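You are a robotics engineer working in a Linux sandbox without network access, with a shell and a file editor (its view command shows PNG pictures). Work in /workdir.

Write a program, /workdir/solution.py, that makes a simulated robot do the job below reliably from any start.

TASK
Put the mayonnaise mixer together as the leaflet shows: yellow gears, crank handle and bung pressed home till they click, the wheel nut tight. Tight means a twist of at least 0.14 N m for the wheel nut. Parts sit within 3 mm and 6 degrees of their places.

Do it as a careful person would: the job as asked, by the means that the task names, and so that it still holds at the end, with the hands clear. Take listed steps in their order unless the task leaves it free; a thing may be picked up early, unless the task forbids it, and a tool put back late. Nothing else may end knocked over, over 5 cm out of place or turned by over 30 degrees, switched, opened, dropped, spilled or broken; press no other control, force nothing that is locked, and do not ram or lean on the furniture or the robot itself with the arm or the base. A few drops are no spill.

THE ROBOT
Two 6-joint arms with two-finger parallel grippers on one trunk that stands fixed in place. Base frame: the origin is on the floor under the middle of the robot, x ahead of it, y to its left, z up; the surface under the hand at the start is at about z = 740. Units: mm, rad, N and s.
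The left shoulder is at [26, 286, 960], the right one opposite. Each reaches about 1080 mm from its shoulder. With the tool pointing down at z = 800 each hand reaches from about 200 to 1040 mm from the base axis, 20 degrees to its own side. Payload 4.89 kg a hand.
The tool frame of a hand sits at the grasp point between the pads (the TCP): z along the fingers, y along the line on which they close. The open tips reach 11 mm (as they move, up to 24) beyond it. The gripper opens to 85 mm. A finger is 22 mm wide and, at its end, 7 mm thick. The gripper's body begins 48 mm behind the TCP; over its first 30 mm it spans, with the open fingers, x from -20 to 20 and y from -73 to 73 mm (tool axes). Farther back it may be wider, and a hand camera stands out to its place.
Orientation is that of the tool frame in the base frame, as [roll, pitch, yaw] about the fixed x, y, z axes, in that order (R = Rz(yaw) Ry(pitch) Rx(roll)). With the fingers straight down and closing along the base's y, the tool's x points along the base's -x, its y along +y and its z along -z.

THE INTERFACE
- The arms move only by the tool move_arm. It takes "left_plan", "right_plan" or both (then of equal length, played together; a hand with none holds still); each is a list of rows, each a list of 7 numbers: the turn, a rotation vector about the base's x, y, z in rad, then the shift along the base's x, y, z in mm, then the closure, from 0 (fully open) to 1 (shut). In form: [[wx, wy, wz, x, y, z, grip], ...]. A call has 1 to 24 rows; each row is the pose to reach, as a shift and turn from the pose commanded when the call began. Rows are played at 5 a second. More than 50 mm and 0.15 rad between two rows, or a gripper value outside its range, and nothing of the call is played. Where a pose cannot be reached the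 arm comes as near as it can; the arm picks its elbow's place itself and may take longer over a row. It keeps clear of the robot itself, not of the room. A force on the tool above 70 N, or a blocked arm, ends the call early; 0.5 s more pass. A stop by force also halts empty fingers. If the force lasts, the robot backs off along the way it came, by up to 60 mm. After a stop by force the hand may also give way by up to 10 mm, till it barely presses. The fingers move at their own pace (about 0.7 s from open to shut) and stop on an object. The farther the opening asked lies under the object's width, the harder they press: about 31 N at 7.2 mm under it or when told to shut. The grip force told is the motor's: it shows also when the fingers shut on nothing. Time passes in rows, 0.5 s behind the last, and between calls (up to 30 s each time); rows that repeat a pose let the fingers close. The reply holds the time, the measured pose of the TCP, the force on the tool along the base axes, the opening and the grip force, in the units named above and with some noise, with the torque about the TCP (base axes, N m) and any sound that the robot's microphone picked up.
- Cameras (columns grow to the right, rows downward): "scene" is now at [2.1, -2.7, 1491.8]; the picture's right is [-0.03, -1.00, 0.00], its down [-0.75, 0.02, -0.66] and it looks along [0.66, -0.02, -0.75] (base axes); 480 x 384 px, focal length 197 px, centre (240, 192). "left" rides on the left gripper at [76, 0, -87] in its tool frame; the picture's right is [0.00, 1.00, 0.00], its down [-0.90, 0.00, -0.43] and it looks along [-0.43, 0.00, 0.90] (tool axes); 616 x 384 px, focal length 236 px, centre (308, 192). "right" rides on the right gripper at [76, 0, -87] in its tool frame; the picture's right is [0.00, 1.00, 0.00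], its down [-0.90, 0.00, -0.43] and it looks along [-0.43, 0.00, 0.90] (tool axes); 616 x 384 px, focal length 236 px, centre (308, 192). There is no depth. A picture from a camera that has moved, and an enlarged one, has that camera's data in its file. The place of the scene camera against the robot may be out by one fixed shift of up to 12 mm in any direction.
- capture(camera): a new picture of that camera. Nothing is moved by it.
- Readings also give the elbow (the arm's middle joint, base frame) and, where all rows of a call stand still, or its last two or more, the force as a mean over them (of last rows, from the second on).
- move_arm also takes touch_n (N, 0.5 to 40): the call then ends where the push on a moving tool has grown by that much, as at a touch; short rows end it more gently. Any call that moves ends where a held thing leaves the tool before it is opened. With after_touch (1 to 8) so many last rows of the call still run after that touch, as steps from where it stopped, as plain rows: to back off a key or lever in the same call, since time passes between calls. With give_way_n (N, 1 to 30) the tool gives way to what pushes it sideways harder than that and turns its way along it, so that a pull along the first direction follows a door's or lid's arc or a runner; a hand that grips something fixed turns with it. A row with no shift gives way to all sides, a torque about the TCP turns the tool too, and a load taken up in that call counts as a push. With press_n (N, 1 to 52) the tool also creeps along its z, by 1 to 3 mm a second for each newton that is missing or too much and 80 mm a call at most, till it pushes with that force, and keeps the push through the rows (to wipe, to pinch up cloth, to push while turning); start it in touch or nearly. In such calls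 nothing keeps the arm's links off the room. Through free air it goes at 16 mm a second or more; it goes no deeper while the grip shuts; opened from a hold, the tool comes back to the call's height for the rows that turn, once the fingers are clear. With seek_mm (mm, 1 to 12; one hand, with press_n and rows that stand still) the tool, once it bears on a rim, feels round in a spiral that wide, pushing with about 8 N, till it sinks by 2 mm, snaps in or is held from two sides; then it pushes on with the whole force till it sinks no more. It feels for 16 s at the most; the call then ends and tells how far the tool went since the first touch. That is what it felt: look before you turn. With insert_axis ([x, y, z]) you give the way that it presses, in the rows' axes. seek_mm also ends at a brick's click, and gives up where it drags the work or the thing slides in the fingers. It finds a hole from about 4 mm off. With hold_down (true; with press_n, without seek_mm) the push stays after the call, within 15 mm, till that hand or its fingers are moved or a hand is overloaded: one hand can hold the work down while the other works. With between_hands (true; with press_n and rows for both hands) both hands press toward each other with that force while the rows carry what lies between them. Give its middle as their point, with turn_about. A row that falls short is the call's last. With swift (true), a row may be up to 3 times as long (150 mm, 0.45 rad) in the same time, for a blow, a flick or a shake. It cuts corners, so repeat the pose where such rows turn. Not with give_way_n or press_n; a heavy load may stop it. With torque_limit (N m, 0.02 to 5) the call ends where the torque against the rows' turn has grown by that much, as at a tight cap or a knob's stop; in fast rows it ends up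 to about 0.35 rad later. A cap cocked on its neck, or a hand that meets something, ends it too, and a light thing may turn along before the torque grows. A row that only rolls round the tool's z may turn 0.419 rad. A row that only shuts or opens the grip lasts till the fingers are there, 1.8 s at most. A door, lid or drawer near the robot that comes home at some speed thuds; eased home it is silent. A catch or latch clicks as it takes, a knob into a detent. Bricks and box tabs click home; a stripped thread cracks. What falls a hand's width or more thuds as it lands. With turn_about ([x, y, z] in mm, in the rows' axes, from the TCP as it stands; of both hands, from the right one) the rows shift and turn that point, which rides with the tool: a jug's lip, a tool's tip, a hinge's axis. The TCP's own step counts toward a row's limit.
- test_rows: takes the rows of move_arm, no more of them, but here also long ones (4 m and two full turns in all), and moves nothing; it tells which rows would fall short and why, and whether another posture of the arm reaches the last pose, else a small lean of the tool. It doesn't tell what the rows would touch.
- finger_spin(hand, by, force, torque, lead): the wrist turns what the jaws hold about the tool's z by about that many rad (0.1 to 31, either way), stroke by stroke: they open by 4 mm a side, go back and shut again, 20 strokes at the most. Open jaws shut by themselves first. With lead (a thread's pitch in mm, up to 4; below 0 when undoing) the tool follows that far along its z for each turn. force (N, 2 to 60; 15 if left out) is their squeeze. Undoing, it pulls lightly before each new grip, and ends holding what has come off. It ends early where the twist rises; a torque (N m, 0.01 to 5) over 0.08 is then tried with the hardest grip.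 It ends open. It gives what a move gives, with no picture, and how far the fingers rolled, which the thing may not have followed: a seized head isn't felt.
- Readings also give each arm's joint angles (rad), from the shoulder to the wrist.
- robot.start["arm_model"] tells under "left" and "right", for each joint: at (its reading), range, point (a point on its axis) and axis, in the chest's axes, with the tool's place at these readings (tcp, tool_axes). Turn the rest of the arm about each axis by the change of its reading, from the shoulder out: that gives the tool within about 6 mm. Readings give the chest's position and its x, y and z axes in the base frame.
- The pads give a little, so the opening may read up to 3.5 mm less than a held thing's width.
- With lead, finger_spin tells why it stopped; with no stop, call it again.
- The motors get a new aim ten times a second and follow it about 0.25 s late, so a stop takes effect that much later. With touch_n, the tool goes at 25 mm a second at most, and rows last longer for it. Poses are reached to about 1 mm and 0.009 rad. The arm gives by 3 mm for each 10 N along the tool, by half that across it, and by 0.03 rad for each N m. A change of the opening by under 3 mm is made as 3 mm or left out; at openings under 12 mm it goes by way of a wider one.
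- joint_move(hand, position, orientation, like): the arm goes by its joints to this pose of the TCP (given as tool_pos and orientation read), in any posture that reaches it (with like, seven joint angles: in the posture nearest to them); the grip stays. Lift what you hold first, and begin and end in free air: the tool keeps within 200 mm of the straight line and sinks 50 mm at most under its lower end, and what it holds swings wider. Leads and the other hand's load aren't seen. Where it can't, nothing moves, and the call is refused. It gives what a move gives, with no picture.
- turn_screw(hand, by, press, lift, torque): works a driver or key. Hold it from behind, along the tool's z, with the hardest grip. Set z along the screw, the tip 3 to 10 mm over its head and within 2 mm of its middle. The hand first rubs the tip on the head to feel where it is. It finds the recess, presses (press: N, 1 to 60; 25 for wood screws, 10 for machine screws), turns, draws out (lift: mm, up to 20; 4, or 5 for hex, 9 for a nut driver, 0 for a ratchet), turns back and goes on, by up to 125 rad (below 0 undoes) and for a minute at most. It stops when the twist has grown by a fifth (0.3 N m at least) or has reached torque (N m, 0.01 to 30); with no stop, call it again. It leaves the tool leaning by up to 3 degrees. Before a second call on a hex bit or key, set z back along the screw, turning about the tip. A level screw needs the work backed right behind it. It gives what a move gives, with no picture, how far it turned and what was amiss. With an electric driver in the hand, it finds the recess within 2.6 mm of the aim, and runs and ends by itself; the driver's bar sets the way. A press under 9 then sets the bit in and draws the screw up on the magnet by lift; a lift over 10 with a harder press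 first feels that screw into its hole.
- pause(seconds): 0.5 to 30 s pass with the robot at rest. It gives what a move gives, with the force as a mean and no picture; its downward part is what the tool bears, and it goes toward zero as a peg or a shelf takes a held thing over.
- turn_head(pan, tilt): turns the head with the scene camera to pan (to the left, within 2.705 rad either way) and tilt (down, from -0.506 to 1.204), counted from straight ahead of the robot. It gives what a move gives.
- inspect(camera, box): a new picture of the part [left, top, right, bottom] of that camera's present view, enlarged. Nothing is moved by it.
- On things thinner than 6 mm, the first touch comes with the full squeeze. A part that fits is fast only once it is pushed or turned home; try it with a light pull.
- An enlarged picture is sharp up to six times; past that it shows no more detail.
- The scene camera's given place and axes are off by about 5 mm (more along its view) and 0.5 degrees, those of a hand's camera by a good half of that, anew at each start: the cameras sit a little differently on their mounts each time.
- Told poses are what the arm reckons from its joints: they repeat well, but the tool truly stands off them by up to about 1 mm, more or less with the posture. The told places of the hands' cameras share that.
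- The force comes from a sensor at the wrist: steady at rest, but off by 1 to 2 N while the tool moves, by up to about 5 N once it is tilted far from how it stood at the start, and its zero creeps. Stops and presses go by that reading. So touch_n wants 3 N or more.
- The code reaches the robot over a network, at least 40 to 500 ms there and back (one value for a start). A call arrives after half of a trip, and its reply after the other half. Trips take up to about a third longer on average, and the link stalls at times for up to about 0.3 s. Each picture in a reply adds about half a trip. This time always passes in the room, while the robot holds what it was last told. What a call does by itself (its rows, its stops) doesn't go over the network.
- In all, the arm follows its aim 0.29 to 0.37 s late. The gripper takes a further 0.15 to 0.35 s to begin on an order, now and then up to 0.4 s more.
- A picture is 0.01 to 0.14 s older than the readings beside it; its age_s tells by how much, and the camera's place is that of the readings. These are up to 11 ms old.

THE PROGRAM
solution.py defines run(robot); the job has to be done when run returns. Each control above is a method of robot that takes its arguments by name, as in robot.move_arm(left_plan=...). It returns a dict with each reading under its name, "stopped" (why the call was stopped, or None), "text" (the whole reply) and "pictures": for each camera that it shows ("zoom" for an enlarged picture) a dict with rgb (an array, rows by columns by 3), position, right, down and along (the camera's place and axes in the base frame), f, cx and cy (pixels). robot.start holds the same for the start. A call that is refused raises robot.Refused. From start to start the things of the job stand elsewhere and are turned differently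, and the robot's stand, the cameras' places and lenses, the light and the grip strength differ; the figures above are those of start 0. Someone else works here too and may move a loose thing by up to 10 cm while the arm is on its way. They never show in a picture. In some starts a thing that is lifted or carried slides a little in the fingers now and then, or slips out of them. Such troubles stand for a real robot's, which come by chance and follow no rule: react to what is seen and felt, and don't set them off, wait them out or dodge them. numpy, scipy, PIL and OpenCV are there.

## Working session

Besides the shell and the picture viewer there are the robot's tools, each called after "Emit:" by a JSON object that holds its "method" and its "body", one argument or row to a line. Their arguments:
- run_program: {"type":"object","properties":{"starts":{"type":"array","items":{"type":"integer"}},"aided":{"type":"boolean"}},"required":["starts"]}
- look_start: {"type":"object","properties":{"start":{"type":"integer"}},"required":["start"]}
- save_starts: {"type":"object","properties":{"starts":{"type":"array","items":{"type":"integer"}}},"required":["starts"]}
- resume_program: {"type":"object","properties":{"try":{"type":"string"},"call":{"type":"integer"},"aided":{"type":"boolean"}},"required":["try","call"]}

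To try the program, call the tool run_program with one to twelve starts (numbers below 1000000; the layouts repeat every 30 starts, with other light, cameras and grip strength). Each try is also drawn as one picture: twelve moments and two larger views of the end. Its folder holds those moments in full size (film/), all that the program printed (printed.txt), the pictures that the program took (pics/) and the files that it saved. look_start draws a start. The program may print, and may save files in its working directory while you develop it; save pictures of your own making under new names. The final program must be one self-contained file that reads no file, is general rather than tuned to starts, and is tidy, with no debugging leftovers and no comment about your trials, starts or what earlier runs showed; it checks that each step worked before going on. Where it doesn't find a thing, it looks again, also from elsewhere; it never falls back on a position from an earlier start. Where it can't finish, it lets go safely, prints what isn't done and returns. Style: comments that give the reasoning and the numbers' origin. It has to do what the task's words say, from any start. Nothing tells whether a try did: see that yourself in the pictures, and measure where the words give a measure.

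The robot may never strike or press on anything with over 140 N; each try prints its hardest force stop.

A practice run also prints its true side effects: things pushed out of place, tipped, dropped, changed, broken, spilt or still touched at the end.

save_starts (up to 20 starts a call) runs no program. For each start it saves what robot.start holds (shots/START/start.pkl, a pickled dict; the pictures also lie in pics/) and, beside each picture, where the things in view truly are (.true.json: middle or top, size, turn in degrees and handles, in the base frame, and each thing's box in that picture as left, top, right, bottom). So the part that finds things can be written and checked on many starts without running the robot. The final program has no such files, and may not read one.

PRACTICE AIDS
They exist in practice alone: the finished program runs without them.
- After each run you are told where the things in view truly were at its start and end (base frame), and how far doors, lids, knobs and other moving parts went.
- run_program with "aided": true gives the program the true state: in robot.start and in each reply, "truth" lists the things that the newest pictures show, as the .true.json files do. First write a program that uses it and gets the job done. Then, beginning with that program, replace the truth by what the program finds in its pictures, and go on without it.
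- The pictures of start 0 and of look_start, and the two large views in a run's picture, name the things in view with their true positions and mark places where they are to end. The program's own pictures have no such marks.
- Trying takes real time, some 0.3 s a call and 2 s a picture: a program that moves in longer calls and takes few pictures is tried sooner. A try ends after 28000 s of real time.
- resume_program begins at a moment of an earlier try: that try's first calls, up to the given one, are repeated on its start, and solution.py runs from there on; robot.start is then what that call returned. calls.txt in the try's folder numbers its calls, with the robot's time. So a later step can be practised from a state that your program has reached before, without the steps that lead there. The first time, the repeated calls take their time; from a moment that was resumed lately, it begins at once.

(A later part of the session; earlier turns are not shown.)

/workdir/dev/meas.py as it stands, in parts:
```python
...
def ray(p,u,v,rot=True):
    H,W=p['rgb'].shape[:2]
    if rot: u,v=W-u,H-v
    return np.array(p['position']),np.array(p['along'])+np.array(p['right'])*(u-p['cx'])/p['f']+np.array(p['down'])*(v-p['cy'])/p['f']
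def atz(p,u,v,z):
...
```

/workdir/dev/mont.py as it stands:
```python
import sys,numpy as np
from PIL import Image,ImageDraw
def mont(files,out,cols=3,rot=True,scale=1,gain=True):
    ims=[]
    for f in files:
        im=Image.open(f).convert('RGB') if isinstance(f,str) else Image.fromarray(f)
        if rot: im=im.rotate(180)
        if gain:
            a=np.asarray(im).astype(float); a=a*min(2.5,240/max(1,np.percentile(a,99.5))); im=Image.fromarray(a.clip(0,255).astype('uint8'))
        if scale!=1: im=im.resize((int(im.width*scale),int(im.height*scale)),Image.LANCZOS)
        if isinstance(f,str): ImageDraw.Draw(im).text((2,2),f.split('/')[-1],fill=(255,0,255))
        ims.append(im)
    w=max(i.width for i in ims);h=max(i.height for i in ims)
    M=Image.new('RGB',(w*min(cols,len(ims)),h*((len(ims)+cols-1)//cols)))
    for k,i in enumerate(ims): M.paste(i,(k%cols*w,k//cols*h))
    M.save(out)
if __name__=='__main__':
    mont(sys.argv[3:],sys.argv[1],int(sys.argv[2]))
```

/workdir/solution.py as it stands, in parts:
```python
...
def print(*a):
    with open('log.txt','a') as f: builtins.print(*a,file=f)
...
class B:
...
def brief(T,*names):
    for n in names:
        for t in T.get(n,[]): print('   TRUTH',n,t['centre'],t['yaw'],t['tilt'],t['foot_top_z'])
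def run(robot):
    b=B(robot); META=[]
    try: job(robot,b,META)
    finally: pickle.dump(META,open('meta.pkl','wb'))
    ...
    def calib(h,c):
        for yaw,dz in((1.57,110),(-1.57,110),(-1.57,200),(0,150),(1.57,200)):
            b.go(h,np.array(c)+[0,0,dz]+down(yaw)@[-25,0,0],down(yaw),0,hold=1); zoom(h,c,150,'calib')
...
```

View /workdir/tmp/m.png

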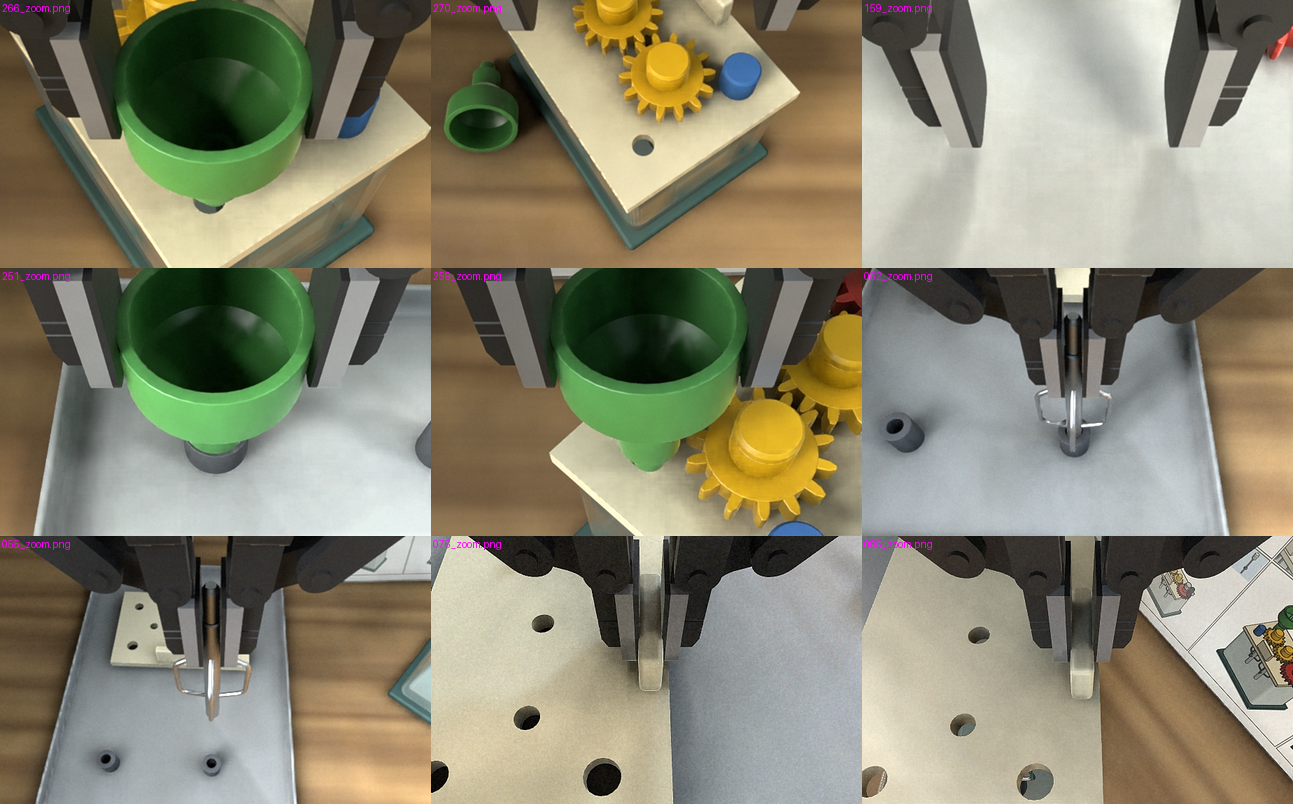

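```bash
cd /workdir; mkdir -p src
cat > src/a_head.py <<'E'
"""Puts the mayonnaise mixer together in the order of its leaflet.

The left hand sets the two beaters and the lid, the right hand all the rest. Every part
is found by laying a solid model of it on the edges in the hand cameras' pictures. The
fits have about 1 mm of play, so each hand first calibrates its camera, looks once more
just before it grips, and measures how the part sits in its fingers before it sets it in.
A part is let go only when the depth reached shows that it is home.

Units: mm, rad, N. A pose is a 4 x 4 matrix; a part's origin is the middle of its foot.
"""
import itertools

import cv2
import numpy as np
from scipy.spatial.transform import Rotation

UP = np.array([0.0, 0.0, 1.0])


# ------------------------------------------------------------------ poses

def pose_of(position=(0, 0, 0), yaw=0.0, axes=None):
    pose = np.eye(4)
    pose[:3, :3] = turn([0, 0, yaw]) if axes is None else axes
    pose[:3, 3] = position
    return pose


def turn(vector):
    return Rotation.from_rotvec(vector).as_matrix()


def turn_between(start, end):
    return Rotation.from_matrix(end[:3, :3] @ start[:3, :3].T).as_rotvec()


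def apply(pose, points):
    return np.asarray(points, float) @ pose[:3, :3].T + pose[:3, 3]


def inverse(pose):
    return np.linalg.inv(pose)


def shifted(pose, shift):
    return pose_of(pose[:3, 3] + shift, axes=pose[:3, :3])


def nudged(pose, step, pivot):
    """The pose turned by step[3:] about the pivot, then shifted by step[:3]."""
    rotation = turn(step[3:])
    return pose_of(pivot + rotation @ (pose[:3, 3] - pivot) + step[:3], axes=rotation @ pose[:3, :3])


def yaw_of(pose):
    return float(np.arctan2(pose[1, 0], pose[0, 0]))


def tilt_of(pose):
    return float(np.arccos(np.clip(pose[2, 2], -1, 1)))


def wrap(angle, period=2 * np.pi):
    return (angle + period / 2) % period - period / 2


def unit(vectors):
    return vectors / np.maximum(np.linalg.norm(vectors, axis=-1, keepdims=True), 1e-9)


def apart(a, b):
    """Level distance between two poses."""
    return float(np.linalg.norm(a[:2, 3] - b[:2, 3]))

E
cat > src/b_solids.py <<'E'

# ------------------------------------------------------------------ solids
# A solid tells which points lie inside it (for what hides what) and gives its edges as
# an eye sees them: rows of point and direction, one for every `gap` mm.

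SKIN = 0.3  # solids count as this much smaller, so that they don't hide their own edges


def line(start, end, gap):
    start, end = np.asarray(start, float), np.asarray(end, float)
    count = max(1, round(np.linalg.norm(end - start) / gap))
    share = (np.arange(count)[:, None] + 0.5) / count
    return np.hstack([start + share * (end - start), np.tile(unit(end - start), (count, 1))])


def ring(x, y, radius, z, gap):
    angle = np.linspace(0, 2 * np.pi, max(12, round(2 * np.pi * radius / gap)), endpoint=False)
    cos, sin = np.cos(angle), np.sin(angle)
    return np.column_stack([x + radius * cos, y + radius * sin, 0 * cos + z, -sin, cos, 0 * cos])


class Lathe:
    """A turned solid. Outline and bore are (radius, height) corners from foot to top."""

    def __init__(self, outline, at=(0, 0), bore=(), faint=()):
        self.outline, self.at, self.bore = np.array(outline, float), at, np.array(bore, float)
        self.rings = [corner for k, corner in enumerate(outline) if k not in faint] + list(bore[-1:])

    def inside(self, points):
        radius, z = np.hypot(points[..., 0] - self.at[0], points[..., 1] - self.at[1]), points[..., 2]
        radii, heights = self.outline.T
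        solid = (z > heights[0] + SKIN) & (z < heights[-1] - SKIN) & (radius < np.interp(z, heights, radii) - SKIN)
        if len(self.bore):
            solid &= radius > np.interp(z, self.bore[:, 1], self.bore[:, 0]) + SKIN
        return solid

    def edges(self, eye, gap):
        found = [ring(*self.at, radius, z, gap) for radius, z in self.rings]
        offset = eye[:2] - self.at
        for (r0, z0), (r1, z1) in zip(self.outline, self.outline[1:]):
            if z1 - z0 < 3:
                continue
            # A cone's flanks lie where the line of sight touches it.
            reach = (r0 + (r1 - r0) / (z1 - z0) * (eye[2] - z0)) / max(np.hypot(*offset), 1e-6)
            for side in (-1, 1) if abs(reach) < 0.95 else ():
                angle = np.arctan2(offset[1], offset[0]) + side * np.arccos(reach)
                way = np.array([np.cos(angle), np.sin(angle)])
                found.append(line([*(self.at + r0 * way), z0], [*(self.at + r1 * way), z1], gap))
        return found


class Block:
    """A box. Only the straight parts of its top's outline, `corner` short of the corners, count as edges."""

    def __init__(self, low, high, corner=1.0, holes=(), drawn=True):
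        self.low, self.high = np.array(low, float), np.array(high, float)
        self.corner, self.holes, self.drawn = corner, holes, drawn

    def inside(self, points):
        return np.all((points > self.low + SKIN) & (points < self.high - SKIN), axis=-1)

    def edges(self, eye, gap):
        if not self.drawn:
            return []
        (x0, y0, _), (x1, y1, z), cut = self.low, self.high, self.corner
        return ([line([x0 + cut, y, z], [x1 - cut, y, z], 2 * gap) for y in (y0, y1)]
                + [line([x, y0 + cut, z], [x, y1 - cut, z], 2 * gap) for x in (x0, x1)]
                + [ring(x, y, radius, z, gap) for x, y, radius in self.holes])


class Glass(Block):
    """A box that hides nothing."""

    def inside(self, points):
        return np.zeros(points.shape[:-1], bool)


class Teeth:
    """Gear teeth; flank gives (radius, half width) from root to tip, `first` the angle of one tooth."""

    def __init__(self, count, first, flank, top):
        self.pitch, self.first, self.flank, self.top = 2 * np.pi / count, first, np.array(flank, float), top
        outline = [(r, -w) for r, w in flank] + [(r, w) for r, w in flank[::-1]]
        tooth = np.vstack([line([*a, top], [*b, top], 1.6) for a, b in zip(outline, outline[1:])])
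        turns = [turn([0, 0, first + k * self.pitch]).T for k in range(count)]
        self.samples = np.vstack([np.hstack([tooth[:, :3] @ t, tooth[:, 3:] @ t]) for t in turns])

    def inside(self, points):
        radius, z = np.hypot(points[..., 0], points[..., 1]), points[..., 2]
        across = radius * np.abs(wrap(np.arctan2(points[..., 1], points[..., 0]) - self.first, self.pitch))
        return (z > 0) & (z < self.top - SKIN) & (across < np.interp(radius, *self.flank.T, right=0) - SKIN)

    def edges(self, eye, gap):
        return [self.samples]


class Wires:
    """Four wire hoops round a shaft; path gives a hoop's middle line as (radius, height)."""

    def __init__(self, path, radius):
        self.radius = radius
        self.hoops = [np.array([[r * c, r * s, z] for r, z in path]) for c, s in ((1, 0), (0, 1), (-1, 0), (0, -1))]

    def inside(self, points):
        return np.zeros(points.shape[:-1], bool)

    def edges(self, eye, gap):
        found = []
        for hoop in self.hoops:
            for start, end in zip(hoop, hoop[1:]):
                along = unit(end - start)
                across = self.radius * unit(np.cross(along, eye - start))
                found += [line(start + 2 * along + side, end - 2 * along + side, gap) for side in (across, -across)]
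        return found


def hidden(points, eye, things):
    """Which of the points one of the things, given as (solids, pose), hides from the eye."""
    steps = np.cumsum(np.linspace(0.5, 2.5, 90))
    rays = points[:, None] + unit(eye - points)[:, None] * steps[:, None]
    blocked = np.zeros(len(points), bool)
    for solids, pose in things:
        local = apply(inverse(pose), rays)
        for solid in solids:
            blocked |= solid.inside(local).any(axis=1)
    return blocked

E
cat > src/d_vision.py <<'E'

# ------------------------------------------------------------------ pictures

class View:
    """A picture, with the camera that took it and whatever stood in its way."""

    def __init__(self, picture, mount, covers=()):
        self.rgb = np.asarray(picture["rgb"], np.float32)
        self.f, self.centre = picture["f"], np.array([picture["cx"], picture["cy"]]) - 0.5
        axes = np.column_stack([picture[key] for key in ("right", "down", "along")])
        self.told = pose_of(picture["position"], axes=Rotation.from_matrix(axes).as_matrix())
        self.camera = self.told @ mount
        self.covers = list(covers)
        self.smooth = cv2.GaussianBlur(self.rgb, (0, 0), 0.8)
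        self.fields = {}

    @property
    def eye(self):
        return self.camera[:3, 3]

    def project(self, points):
        local = (points - self.eye) @ self.camera[:3, :3]
        return self.centre + self.f * local[..., :2] / np.maximum(local[..., 2:], 1.0)

    def shows(self, pixels, margin=3):
        return np.all((pixels > margin) & (pixels < np.array(self.rgb.shape[1::-1]) - 1 - margin), axis=-1)

    def scale(self, point):
        """Pixels for each mm at that point."""
        return self.f / max((point - self.eye) @ self.camera[:3, 2], 1.0)

    def read(self, image, pixels):
        column = np.clip(np.rint(pixels[..., 0]).astype(int), 0, image.shape[1] - 1)
        row = np.clip(np.rint(pixels[..., 1]).astype(int), 0, image.shape[0] - 1)
        return image[row, column]

    def edge_field(self, slack):
        """At each pixel the edge's doubled angle as a complex number, of size 1 for a clear edge.

        Contrast counts against the brightness nearby, so that shade and sun weigh alike, and
        grain of any direction averages out. Edges are widened by `slack` pixels.
        """
        slack = round(2 * slack) / 2
        if slack not in self.fields:
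            image = cv2.GaussianBlur(self.rgb, (0, 0), 1.1)
            level = cv2.GaussianBlur(self.rgb.mean(axis=2), (0, 0), 3)[..., None] + 25
            slope = (cv2.Sobel(image, cv2.CV_32F, 1, 0) + 1j * cv2.Sobel(image, cv2.CV_32F, 0, 1)) / (8 * level)
            field = (slope ** 2).mean(axis=2)
            field /= np.abs(field) + 0.016 ** 2
            if slack >= 1:
                blur = [cv2.GaussianBlur(np.ascontiguousarray(part), (0, 0), slack) for part in (field.real, field.imag)]
                field = (blur[0] + 1j * blur[1]) * np.hypot(1, slack / 1.8)
                field /= np.maximum(np.abs(field), 1)
            field[[0, -1]], field[:, [0, -1]] = 0, 0
            self.fields[slack] = field
        return self.fields[slack]

    def edges_of(self, solids, pose, others=(), gap=1.2):
        """Those edges of a thing that this picture should show, in the base frame."""
        eye = apply(inverse(pose), self.eye)
        local = np.vstack([edge for solid in solids for edge in solid.edges(eye, gap)])
        points, along = apply(pose, local[:, :3]), local[:, 3:] @ pose[:3, :3].T
        keep = self.shows(self.project(points))
        keep[keep] = ~hidden(points[keep], self.eye, [(solids, pose), *others, *self.covers])
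        return points[keep], along[keep]

    def normals(self, points, along):
        way = unit(self.project(points + 0.1 * along) - self.project(points))
        return way[..., ::-1] * [1, -1]

    def agreement(self, points, along, slack):
        """How well edges of the picture lie on these (1: all do); leading axes hold rival poses."""
        normal = self.normals(points, along)
        wanted = (normal[..., 0] - 1j * normal[..., 1]) ** 2
        return (self.read(self.edge_field(slack), self.project(points)) * wanted).real.mean(axis=-1)

    def misfits(self, points, along, reach):
        """For each point: the offset in pixels to the best edge within reach, that edge's weight,
        and the pixels that the point goes toward it for each mm along the base axes."""
        pixels, normal = self.project(points), self.normals(points, along)
        offsets = np.arange(-np.ceil(reach) - 1.5, np.ceil(reach) + 1.6, 0.5)
        profile = 0
        for aside in (-1.5, 0, 1.5):
            places = (pixels + aside * normal[:, ::-1] * [1, -1])[:, None] + offsets[:, None] * normal[:, None]
            profile = profile + cv2.remap(self.smooth, places.astype(np.float32), None, cv2.INTER_CUBIC,
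                                          borderMode=cv2.BORDER_REPLICATE) / 3
        slope = np.sqrt(((profile[:, 2:] - profile[:, :-2]) ** 2).mean(axis=2))
        slope /= profile.mean(axis=(1, 2))[:, None] + 25
        before, peak, after, offsets = slope[:, :-2], slope[:, 1:-1], slope[:, 2:], offsets[2:-2]
        strength = np.where((peak >= before) & (peak > after), peak ** 2 / (peak ** 2 + 0.03 ** 2), 0)
        best = np.arange(len(points)), (strength * np.exp(-(offsets / reach) ** 2)).argmax(axis=1)
        bend = np.minimum(before[best] - 2 * peak[best] + after[best], -1e-9)
        offset = offsets[best[1]] + 0.25 * np.clip((before[best] - after[best]) / bend, -1, 1)
        gain = np.stack([((self.project(points + step) - self.project(points - step)) * normal).sum(axis=1)
                         for step in 0.5 * np.eye(3)], axis=1)
        return offset, strength[best] / (1 + (offset / (0.4 * reach)) ** 2), gain


def levers(points, gain, pivot):
    """Pixels for each unit of the six steps that nudged() takes."""
    return np.hstack([gain, np.cross(points - pivot, gain)])

E
cat > src/c_parts.py <<'E'

# ------------------------------------------------------------------ the kit
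SOCKETS = (-34.0, 8.0)
POST = 59.0
BUNG_HOLE, DRIPPER_HOLE = (-55.0, -28.0), (-55.0, 28.0)
M = {}
M['mixer lid'] = [Block((-76, -51, 8), (76, 51, 14), holes=[(-34, 0, 4.5), (8, 0, 4.5), (-55, -28, 6.2), (-55, 28, 5.4)]),
   Block((-22, -48, 14), (18, -40, 34), drawn=False),
   Lathe([(9, 14), (9, 16), (5, 16), (5, 35), (3, 37), (3, 46), (2, 47)], at=(POST, 0))]
M['mixer jar'] = [Glass((-80,-55,0),(80,55,8),corner=6), Glass((-71,-47,0),(71,47,93),corner=8)]+[Lathe([(9,16),(9,36)],at=(x,0),bore=[(4.5,16),(4.5,33),(6.5,36)]) for x in SOCKETS]
M['mixer beater'] = [Lathe([(4,0),(4,85),(3,86),(3,101.5),(2,103)]), Wires([(4,24),(17.5,30),(17.5,52),(4,64)],1.3)]
M['small gear'] = [Lathe([(17,0),(17,8),(10,8),(10,20.5),(9,22)]), Teeth(14,0,[(17.3,1.8),(21,1.7),(23,.8)],8)]
M['crank wheel'] = [Lathe([(26,0),(26,8),(11,8),(11,22)],bore=[(5.4,0),(5.4,22)]), Teeth(21,np.pi,[(26.3,1.8),(30,1.7),(32,.8)],8), Lathe([(4.5,8),(4.5,12),(3,12),(3,24),(2,25)],at=(22.5,0))]
M['wheel nut'] = [Lathe([(11.7,0),(11.7,13.5),(10.5,15)])]
M['crank handle'] = [Lathe([(8,0),(8,13),(9,28),(6,33)])]
M['lid bung'] = [Lathe([(6,0),(6,10),(9,10),(9,26.5),(7.7,28)])]
M['oil dripper'] = [Lathe([(5,0),(5,12),(9,12),(9,28),(22,44),(22,62)],bore=[(3,28),(19.5,44),(19.5,62)])]
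M['dripper needle'] = [Lathe([(2.3,0),(2.3,18),(5,18),(5,21),(2.3,21),(2.3,60),(7,60),(7,74.5),(5.5,76)])]

def fingertip(opening):
    return 24 - 76 + np.sqrt(76 ** 2 - (opening / 2) ** 2)
def fingers(opening):
    tip, half = fingertip(opening), opening / 2
    solids = []
    for x, near, far, z0, z1 in ((11.5, 0, 8, tip - 38, tip + 0.5), (9, 7, 16, tip - 38, tip - 3), (20, 0, 75, -70, tip - 34)):
        solids += [Block((-x, half + near, z0), (x, half + far, z1)), Block((-x, -half - far, z0), (x, -half - near, z1))]
    return solids
E
cat > dev/build.py <<'E'
import glob
s=''.join(open(f).read() for f in sorted(glob.glob('/workdir/src/*.py')))
open('/workdir/dev/sol.py','w').write(s)
E
cat > dev/vt.py <<'E'
import sys,os; sys.path.insert(0,'/workdir/dev')
exec(open('/workdir/dev/build.py').read())
from sol import *
import sol, data, pickle, glob
from mont import mont
np.set_printoptions(precision=2,suppress=True,linewidth=160)
def tool(m): return pose_of(m['pose'][0],axes=m['pose'][1])
def view(m,mount=np.eye(4)): return View(data.pic(m),mount,[(fingers(m['width']),tool(m))])
def tpose(t): return pose_of([*t['centre'][:2],t['foot_top_z'][0]],np.radians(t['yaw']))
def truths(m,name): return [t for t in m['truth'] if t['name']==name]
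def overlay(v,items,z=2,crop=None):
    a=v.rgb*min(3,235/np.percentile(v.rgb,99))
    im=cv2.resize(a.clip(0,255).astype('uint8'),None,fx=z,fy=z,interpolation=cv2.INTER_CUBIC)
    allp=[]
    for it in items:
        P,T=v.edges_of(*it) if len(it)!=2 or not isinstance(it[0],np.ndarray) else it
        for p in (v.project(P)+.5)*z-.5:
            cv2.circle(im,(int(p[0]*16),int(p[1]*16)),14,(255,0,255),-1,cv2.LINE_AA,4); allp.append(p)
    if crop and allp:
        c=(np.min(allp,0)+np.max(allp,0))/2; x=int(np.clip(c[0]-crop[0]/2,0,im.shape[1]-crop[0])); y=int(np.clip(c[1]-crop[1]/2,0,im.shape[0]-crop[1]))
        im=im[y:y+crop[1],x:x+crop[0]]
    return np.ascontiguousarray(im)
def grid(v,solids,pose,span,step,others=()):
    P,T=v.edges_of(solids,pose,others); g=np.arange(-span,span+.01,step)
    D=np.array([(x,y,0) for x in g for y in g]); s=v.agreement(P+D[:,None],T,step*v.scale(pose[:3,3])*.6)
    return shifted(pose,D[s.argmax()])
def gn(v,solids,pose,free,others=(),reaches=(5,3,2,2)):
    for reach in reaches:
        P,T=v.edges_of(solids,pose,others); r,w,g=v.misfits(P,T,reach); c=P.mean(0)
        J=levers(P,g,c)[:,free]; d=np.zeros(6); d[free]=np.linalg.solve(J.T@(J*w[:,None])+1e-3*np.eye(len(free)),J.T@(w*r))
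        pose=nudged(pose,d,c)
    return pose
def ba(views,solids,pose,others=()):
    mount=np.eye(4); cam=np.zeros(6)
    poses=[gn(v,solids,grid(v,solids,pose,7,1),[0,1,2,5]) for v in views]
    data_=[]
    for v,p in zip(views,poses):
        P,T=v.edges_of(solids,p); r,w,g=v.misfits(P,T,3)
        n=v.normals(P,T); data_.append((apply(inverse(p),P),v.project(P)+n*r[:,None],n,w))
    from scipy.optimize import least_squares
    def res(x):
        mount=pose_of(x[:3],axes=turn(x[3:6])); p=nudged(pose,np.array([x[6],x[7],0,0,0,x[8]]),pose[:3,3]); out=[]
        for v,(L,uv,n,w) in zip(views,data_):
            v.camera=v.told@mount; out.append(((v.project(apply(p,L))-uv)*n).sum(1)*np.sqrt(w))
        return np.concatenate(out+[x[:3]/3*3,x[3:6]/.005*3])
    s=least_squares(res,np.zeros(9),x_scale=[1,1,1,.005,.005,.005,1,1,.01],loss='soft_l1',f_scale=.5); x=s.x; r=res(x)
    return pose_of(x[:3],axes=turn(x[3:6])),nudged(pose,np.array([x[6],x[7],0,0,0,x[8]]),pose[:3,3]),x,np.sqrt((r**2).mean())
E
cat > tmp/a.py <<'E'
import sys;sys.path.insert(0,'dev')
from vt import *
import time
C={}
for d in data.RUNS:
    Mx=data.run(d)
    for h in('left','right'):
        ms=[m for m in Mx if m['tag']=='calib' and m['hand']==h]
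        t=truths(ms[0],'mixer lid')[0]; p0=tpose(t); vs=[view(m) for m in ms]
        t0=time.time(); mount,p,x,rms=ba(vs,M['mixer lid'][:2],p0)
        e=[gn(v,M['mixer lid'][:2],p,[0,1,5])[:2,3]-p[:2,3] for v in vs]
        print(d[-7:],h,x[:3],x[3:6]*1000,x[6:8],round(np.degrees(x[8]),2),round(rms,2),np.abs(e).max().round(2),round(time.time()-t0,1))
        C[d,h]=mount
        if d==data.RUNS[0]: C[h]=overlay(vs[0],[(M['mixer lid'],p)])
mont([C.pop('left'),C.pop('right')],'tmp/m.png',1,gain=False,scale=.8)
pickle.dump(C,open('tmp/calib.pkl','wb'))
E
python3 tmp/a.py
```

```text
_start1 left [ 2.38  1.18 -0.25] [ 5.92 -1.3  -0.63] [ 0.23 -0.05] -0.11 0.39 0.26 0.7
_start1 right [-0.01 -2.15  0.43] [-4.41 -4.93 -0.37] [-0.22 -0.27] 0.24 0.38 0.21 0.6
_start2 left [0.99 0.15 0.2 ] [1.19 1.81 0.19] [-0.3  0.3] -0.12 0.32 0.15 0.6
_start2 right [-2.96 -2.2   5.88] [-9.38 -1.96 -0.1 ] [ 0.69 -0.53] 0.12 0.95 0.12 0.5
_start3 left [ 2.73  2.1  -0.25] [-1.3  -1.49 -0.73] [-0.76 -0.51] -0.03 0.34 0.14 0.6
_start3 right [ 2.96 -1.22  4.85] [ 0.29 -0.52 -0.24] [ 0.15 -0.61] -0.06 0.38 0.1 0.6
_start4 left [-2.03  1.55 -2.47] [ 0.3   0.74 -7.43] [-0.56  0.25] 0.54 0.29 0.06 0.6
_start4 right [ 4.56  1.04 -3.83] [5.53 5.84 0.24] [-0.55  0.14] 0.29 0.41 0.28 0.7
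_start5 left [ 0.66  2.72 -0.14] [0.23 1.73 0.3 ] [0.83 1.41] 0.46 0.36 0.22 0.6
_start5 right [1.29 2.24 6.62] [-0.02 -1.86 -0.51] [-0.11  1.08] 0.29 0.59 0.24 0.6
_start6 left [ 2.56 -0.94  3.14] [ 3.69 -3.01 -0.3 ] [-0.51 -0.42] 0.01 0.27 0.14 0.6
_start6 right [ 0.13  1.55 -2.4 ] [-1.37  6.63  0.36] [0.88 0.53] 0.11 0.37 0.19 0.6
_start7 left [-0.17 -0.12 -3.61] [-0.82  0.56  0.24] [ 0.49 -1.07] -0.52 0.25 0.1 0.6
_start7 right [ 0.34  0.08 -4.03] [-0.    5.25  0.51] [0.23 0.2 ] 0.47 0.32 0.07 0.6
_start8 left [-1.31 -0.34 -4.88] [0.98 0.34 0.15] [-0.38  0.16] -0.12 0.35 0.07 0.6
_start8 right [ 0.49 -2.82 -4.38] [-6.33 -0.73 -1.4 ] [ 0.13 -0.25] -0.25 0.5 0.36 0.6
_start9 left [-0.81  1.12 -1.98] [ 1.23 -1.04 -0.15] [ 0.47 -0.34] -0.62 0.26 0.17 0.6
_start9 right [-3.19 -1.72 -3.09] [-1.06 -2.19 -0.28] [0.17 0.07] 0.07 0.38 0.19 0.6
start10 left [ 0.72  0.45 -0.98] [ 1.35 -1.81 -4.79] [ 0.66 -0.2 ] -0.28 0.29 0.11 0.6
start10 right [-0.42 -0.37 -0.07] [-3.18 -0.72  0.03] [0.91 0.26] -0.13 0.31 0.13 0.6
start11 left [-1.84  2.19 -4.76] [-4.79  2.52  0.45] [-0.28 -0.6 ] 0.5 0.34 0.16 0.6
start11 right [-3.64 -1.25 -2.11] [-1.36 -2.32 -0.95] [-0.05 -0.07] 0.37 0.36 0.16 0.6
start12 left [ 0.51 -1.69  1.86] [-5.04  5.64 -0.35] [-0.61  0.14] 0.09 0.36 0.31 0.6
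start12 right [-2.1   0.26  0.8 ] [ 6.62 -6.23  0.33] [-0.12 -0.65] -0.77 0.48 0.19 0.6
start13 left [ 4.18 -4.22 -0.67] [ 1.31 -0.12 -0.01] [-0.85  0.13] 0.15 0.3 0.14 0.6
start13 right [-0.73  2.2  -5.38] [-5.47  1.84  0.65] [-1.03  0.81] -0.23 0.41 0.16 0.6
start14 left [ 2.03  0.8  -0.7 ] [-2.53  4.86  0.15] [-0.13  0.45] -0.21 0.32 0.2 0.6
start14 right [-2.08  3.66  5.65] [-1.68 -0.94 -0.52] [-0.08 -0.59] 0.03 0.38 0.13 0.6
start30 left [-3.85 -0.74  6.63] [ 2.75 -0.81  0.11] [0.23 0.58] -0.04 0.36 0.07 0.6
start30 right [ 1.38 -0.74  0.37] [-3.48  0.34 -0.04] [ 0.15 -0.08] 0.04 0.35 0.05 0.6
start31 left [-0.53 -2.06 -2.8 ] [-2.09  4.64 -7.81] [ 0.18 -0.59] 0.7 0.31 0.13 0.6
start31 right [-0.19 -0.98  1.4 ] [-0.26  0.14  0.56] [ 0.77 -0.35] 0.05 0.37 0.16 0.6
start32 left [ 2.65 -0.7  -0.88] [ 2.86 -1.11 -0.03] [-1.16 -0.09] -0.22 0.4 0.12 0.6
start32 right [-2.25 -0.62  1.02] [ 2.53 -2.11 -1.29] [-0.78  1.01] 0.11 0.4 0.13 0.6
start33 left [-0.91  5.18 -2.2 ] [  4.2    3.36 -11.59] [0.7  0.06] 0.24 0.94 0.85 0.6
start33 right [ 0.96  1.58 -4.8 ] [ 4.48 -3.2  -0.31] [-0.82  0.  ] -0.59 0.67 0.1 0.6
```

View /workdir/tmp/m.png

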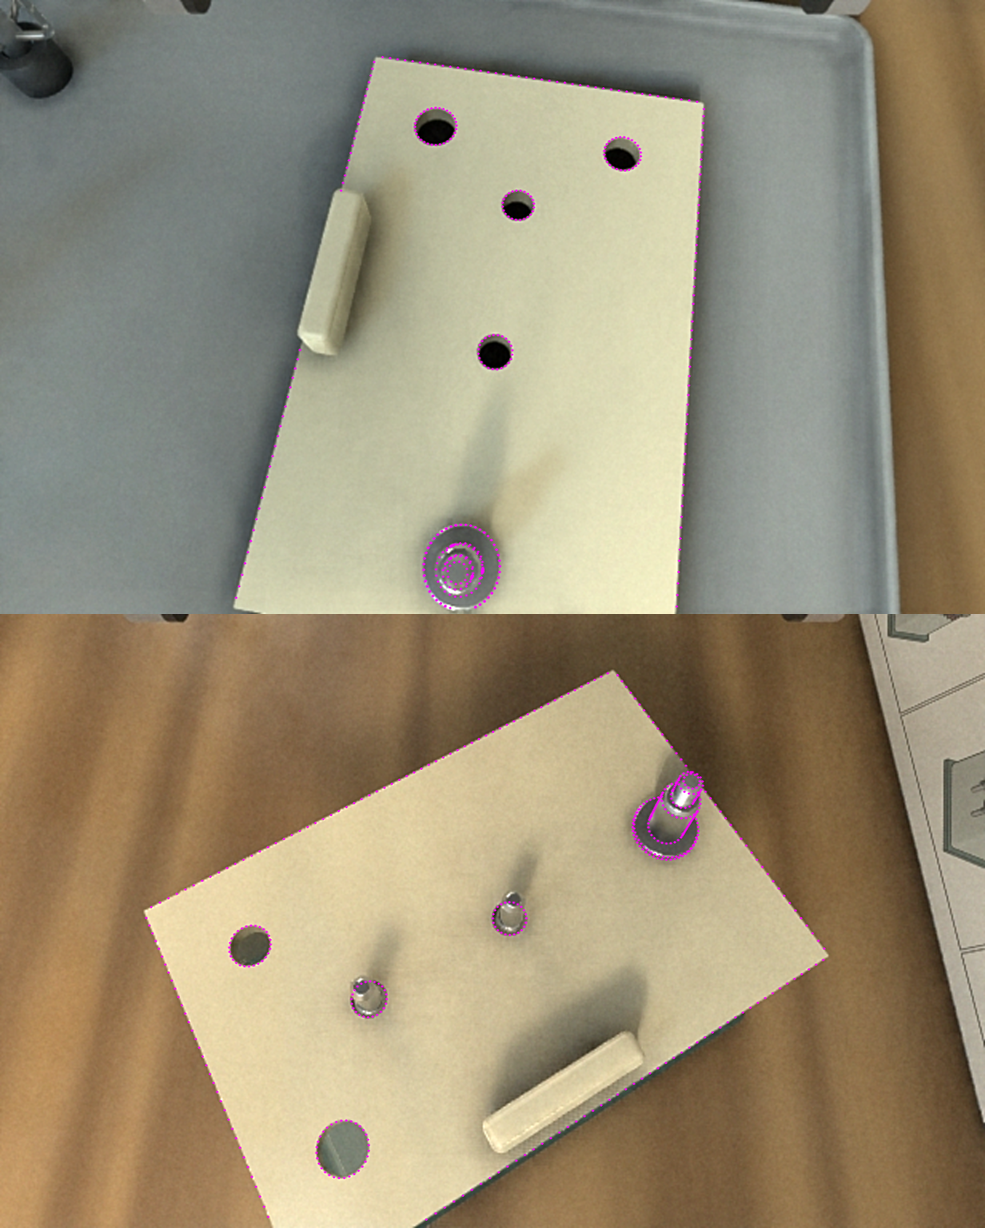

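```bash
cd /workdir && ls && ls src dev tmp && cat src/a_head.py src/b_solids.py
```

```text
dev
pics
runs
shots
solution.py
src
start0
tmp
dev:
build.py
collect.py
data.py
lib.py
meas.py
mont.py
sol.py
starts.py
vt.py

src:
a_head.py
b_solids.py
c_parts.py
d_vision.py

tmp:
a.py
calib.pkl
m.png
m2.png
starts0.png
starts12.png
starts4.png
starts8.png
"""Puts the mayonnaise mixer together in the order of its leaflet.

The left hand sets the two beaters and the lid, the right hand all the rest. Every part
is found by laying a solid model of it on the edges in the hand cameras' pictures. The
fits have about 1 mm of play, so each hand first calibrates its camera, looks once more
just before it grips, and measures how the part sits in its fingers before it sets it in.
A part is let go only when the depth reached shows that it is home.

Units: mm, rad, N. A pose is a 4 x 4 matrix; a part's origin is the middle of its foot.
"""
import itertools

import cv2
import numpy as np
from scipy.spatial.transform import Rotation

UP = np.array([0.0, 0.0, 1.0])


# ------------------------------------------------------------------ poses

def pose_of(position=(0, 0, 0), yaw=0.0, axes=None):
    pose = np.eye(4)
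    pose[:3, :3] = turn([0, 0, yaw]) if axes is None else axes
    pose[:3, 3] = position
    return pose


def turn(vector):
    return Rotation.from_rotvec(vector).as_matrix()


def turn_between(start, end):
    return Rotation.from_matrix(end[:3, :3] @ start[:3, :3].T).as_rotvec()


def apply(pose, points):
    return np.asarray(points, float) @ pose[:3, :3].T + pose[:3, 3]


def inverse(pose):
    return np.linalg.inv(pose)


def shifted(pose, shift):
    return pose_of(pose[:3, 3] + shift, axes=pose[:3, :3])


def nudged(pose, step, pivot):
    """The pose turned by step[3:] about the pivot, then shifted by step[:3]."""
    rotation = turn(step[3:])
    return pose_of(pivot + rotation @ (pose[:3, 3] - pivot) + step[:3], axes=rotation @ pose[:3, :3])


def yaw_of(pose):
    return float(np.arctan2(pose[1, 0], pose[0, 0]))


def tilt_of(pose):
    return float(np.arccos(np.clip(pose[2, 2], -1, 1)))


def wrap(angle, period=2 * np.pi):
    return (angle + period / 2) % period - period / 2


def unit(vectors):
    return vectors / np.maximum(np.linalg.norm(vectors, axis=-1, keepdims=True), 1e-9)


def apart(a, b):
    """Level distance between two poses."""
    return float(np.linalg.norm(a[:2, 3] - b[:2, 3]))


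# ------------------------------------------------------------------ solids
# A solid tells which points lie inside it (for what hides what) and gives its edges as
# an eye sees them: rows of point and direction, one for every `gap` mm.

SKIN = 0.3  # solids count as this much smaller, so that they don't hide their own edges


def line(start, end, gap):
    start, end = np.asarray(start, float), np.asarray(end, float)
    count = max(1, round(np.linalg.norm(end - start) / gap))
    share = (np.arange(count)[:, None] + 0.5) / count
    return np.hstack([start + share * (end - start), np.tile(unit(end - start), (count, 1))])


def ring(x, y, radius, z, gap):
    angle = np.linspace(0, 2 * np.pi, max(12, round(2 * np.pi * radius / gap)), endpoint=False)
    cos, sin = np.cos(angle), np.sin(angle)
    return np.column_stack([x + radius * cos, y + radius * sin, 0 * cos + z, -sin, cos, 0 * cos])


class Lathe:
    """A turned solid. Outline and bore are (radius, height) corners from foot to top."""

    def __init__(self, outline, at=(0, 0), bore=(), faint=()):
        self.outline, self.at, self.bore = np.array(outline, float), at, np.array(bore, float)
        self.rings = [corner for k, corner in enumerate(outline) if k not in faint] + list(bore[-1:])

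    def inside(self, points):
        radius, z = np.hypot(points[..., 0] - self.at[0], points[..., 1] - self.at[1]), points[..., 2]
        radii, heights = self.outline.T
        solid = (z > heights[0] + SKIN) & (z < heights[-1] - SKIN) & (radius < np.interp(z, heights, radii) - SKIN)
        if len(self.bore):
            solid &= radius > np.interp(z, self.bore[:, 1], self.bore[:, 0]) + SKIN
        return solid

    def edges(self, eye, gap):
        found = [ring(*self.at, radius, z, gap) for radius, z in self.rings]
        offset = eye[:2] - self.at
        for (r0, z0), (r1, z1) in zip(self.outline, self.outline[1:]):
            if z1 - z0 < 3:
                continue
            # A cone's flanks lie where the line of sight touches it.
            reach = (r0 + (r1 - r0) / (z1 - z0) * (eye[2] - z0)) / max(np.hypot(*offset), 1e-6)
            for side in (-1, 1) if abs(reach) < 0.95 else ():
                angle = np.arctan2(offset[1], offset[0]) + side * np.arccos(reach)
                way = np.array([np.cos(angle), np.sin(angle)])
                found.append(line([*(self.at + r0 * way), z0], [*(self.at + r1 * way), z1], gap))
        return found


class Block:
    """A box. Only the straight parts of its top's outline, `corner` short of the corners, count as edges."""

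    def __init__(self, low, high, corner=1.0, holes=(), drawn=True):
        self.low, self.high = np.array(low, float), np.array(high, float)
        self.corner, self.holes, self.drawn = corner, holes, drawn

    def inside(self, points):
        return np.all((points > self.low + SKIN) & (points < self.high - SKIN), axis=-1)

    def edges(self, eye, gap):
        if not self.drawn:
            return []
        (x0, y0, _), (x1, y1, z), cut = self.low, self.high, self.corner
        return ([line([x0 + cut, y, z], [x1 - cut, y, z], 2 * gap) for y in (y0, y1)]
                + [line([x, y0 + cut, z], [x, y1 - cut, z], 2 * gap) for x in (x0, x1)]
                + [ring(x, y, radius, z, gap) for x, y, radius in self.holes])


class Glass(Block):
    """A box that hides nothing."""

    def inside(self, points):
        return np.zeros(points.shape[:-1], bool)


class Teeth:
    """Gear teeth; flank gives (radius, half width) from root to tip, `first` the angle of one tooth."""

    def __init__(self, count, first, flank, top):
        self.pitch, self.first, self.flank, self.top = 2 * np.pi / count, first, np.array(flank, float), top
        outline = [(r, -w) for r, w in flank] + [(r, w) for r, w in flank[::-1]]
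        tooth = np.vstack([line([*a, top], [*b, top], 1.6) for a, b in zip(outline, outline[1:])])
        turns = [turn([0, 0, first + k * self.pitch]).T for k in range(count)]
        self.samples = np.vstack([np.hstack([tooth[:, :3] @ t, tooth[:, 3:] @ t]) for t in turns])

    def inside(self, points):
        radius, z = np.hypot(points[..., 0], points[..., 1]), points[..., 2]
        across = radius * np.abs(wrap(np.arctan2(points[..., 1], points[..., 0]) - self.first, self.pitch))
        return (z > 0) & (z < self.top - SKIN) & (across < np.interp(radius, *self.flank.T, right=0) - SKIN)

    def edges(self, eye, gap):
        return [self.samples]


class Wires:
    """Four wire hoops round a shaft; path gives a hoop's middle line as (radius, height)."""

    def __init__(self, path, radius):
        self.radius = radius
        self.hoops = [np.array([[r * c, r * s, z] for r, z in path]) for c, s in ((1, 0), (0, 1), (-1, 0), (0, -1))]

    def inside(self, points):
        return np.zeros(points.shape[:-1], bool)

    def edges(self, eye, gap):
        found = []
        for hoop in self.hoops:
            for start, end in zip(hoop, hoop[1:]):
                along = unit(end - start)
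                across = self.radius * unit(np.cross(along, eye - start))
                found += [line(start + 2 * along + side, end - 2 * along + side, gap) for side in (across, -across)]
        return found


def hidden(points, eye, things):
    """Which of the points one of the things, given as (solids, pose), hides from the eye."""
    steps = np.cumsum(np.linspace(0.5, 2.5, 90))
    rays = points[:, None] + unit(eye - points)[:, None] * steps[:, None]
    blocked = np.zeros(len(points), bool)
    for solids, pose in things:
        local = apply(inverse(pose), rays)
        for solid in solids:
            blocked |= solid.inside(local).any(axis=1)
    return blocked
```

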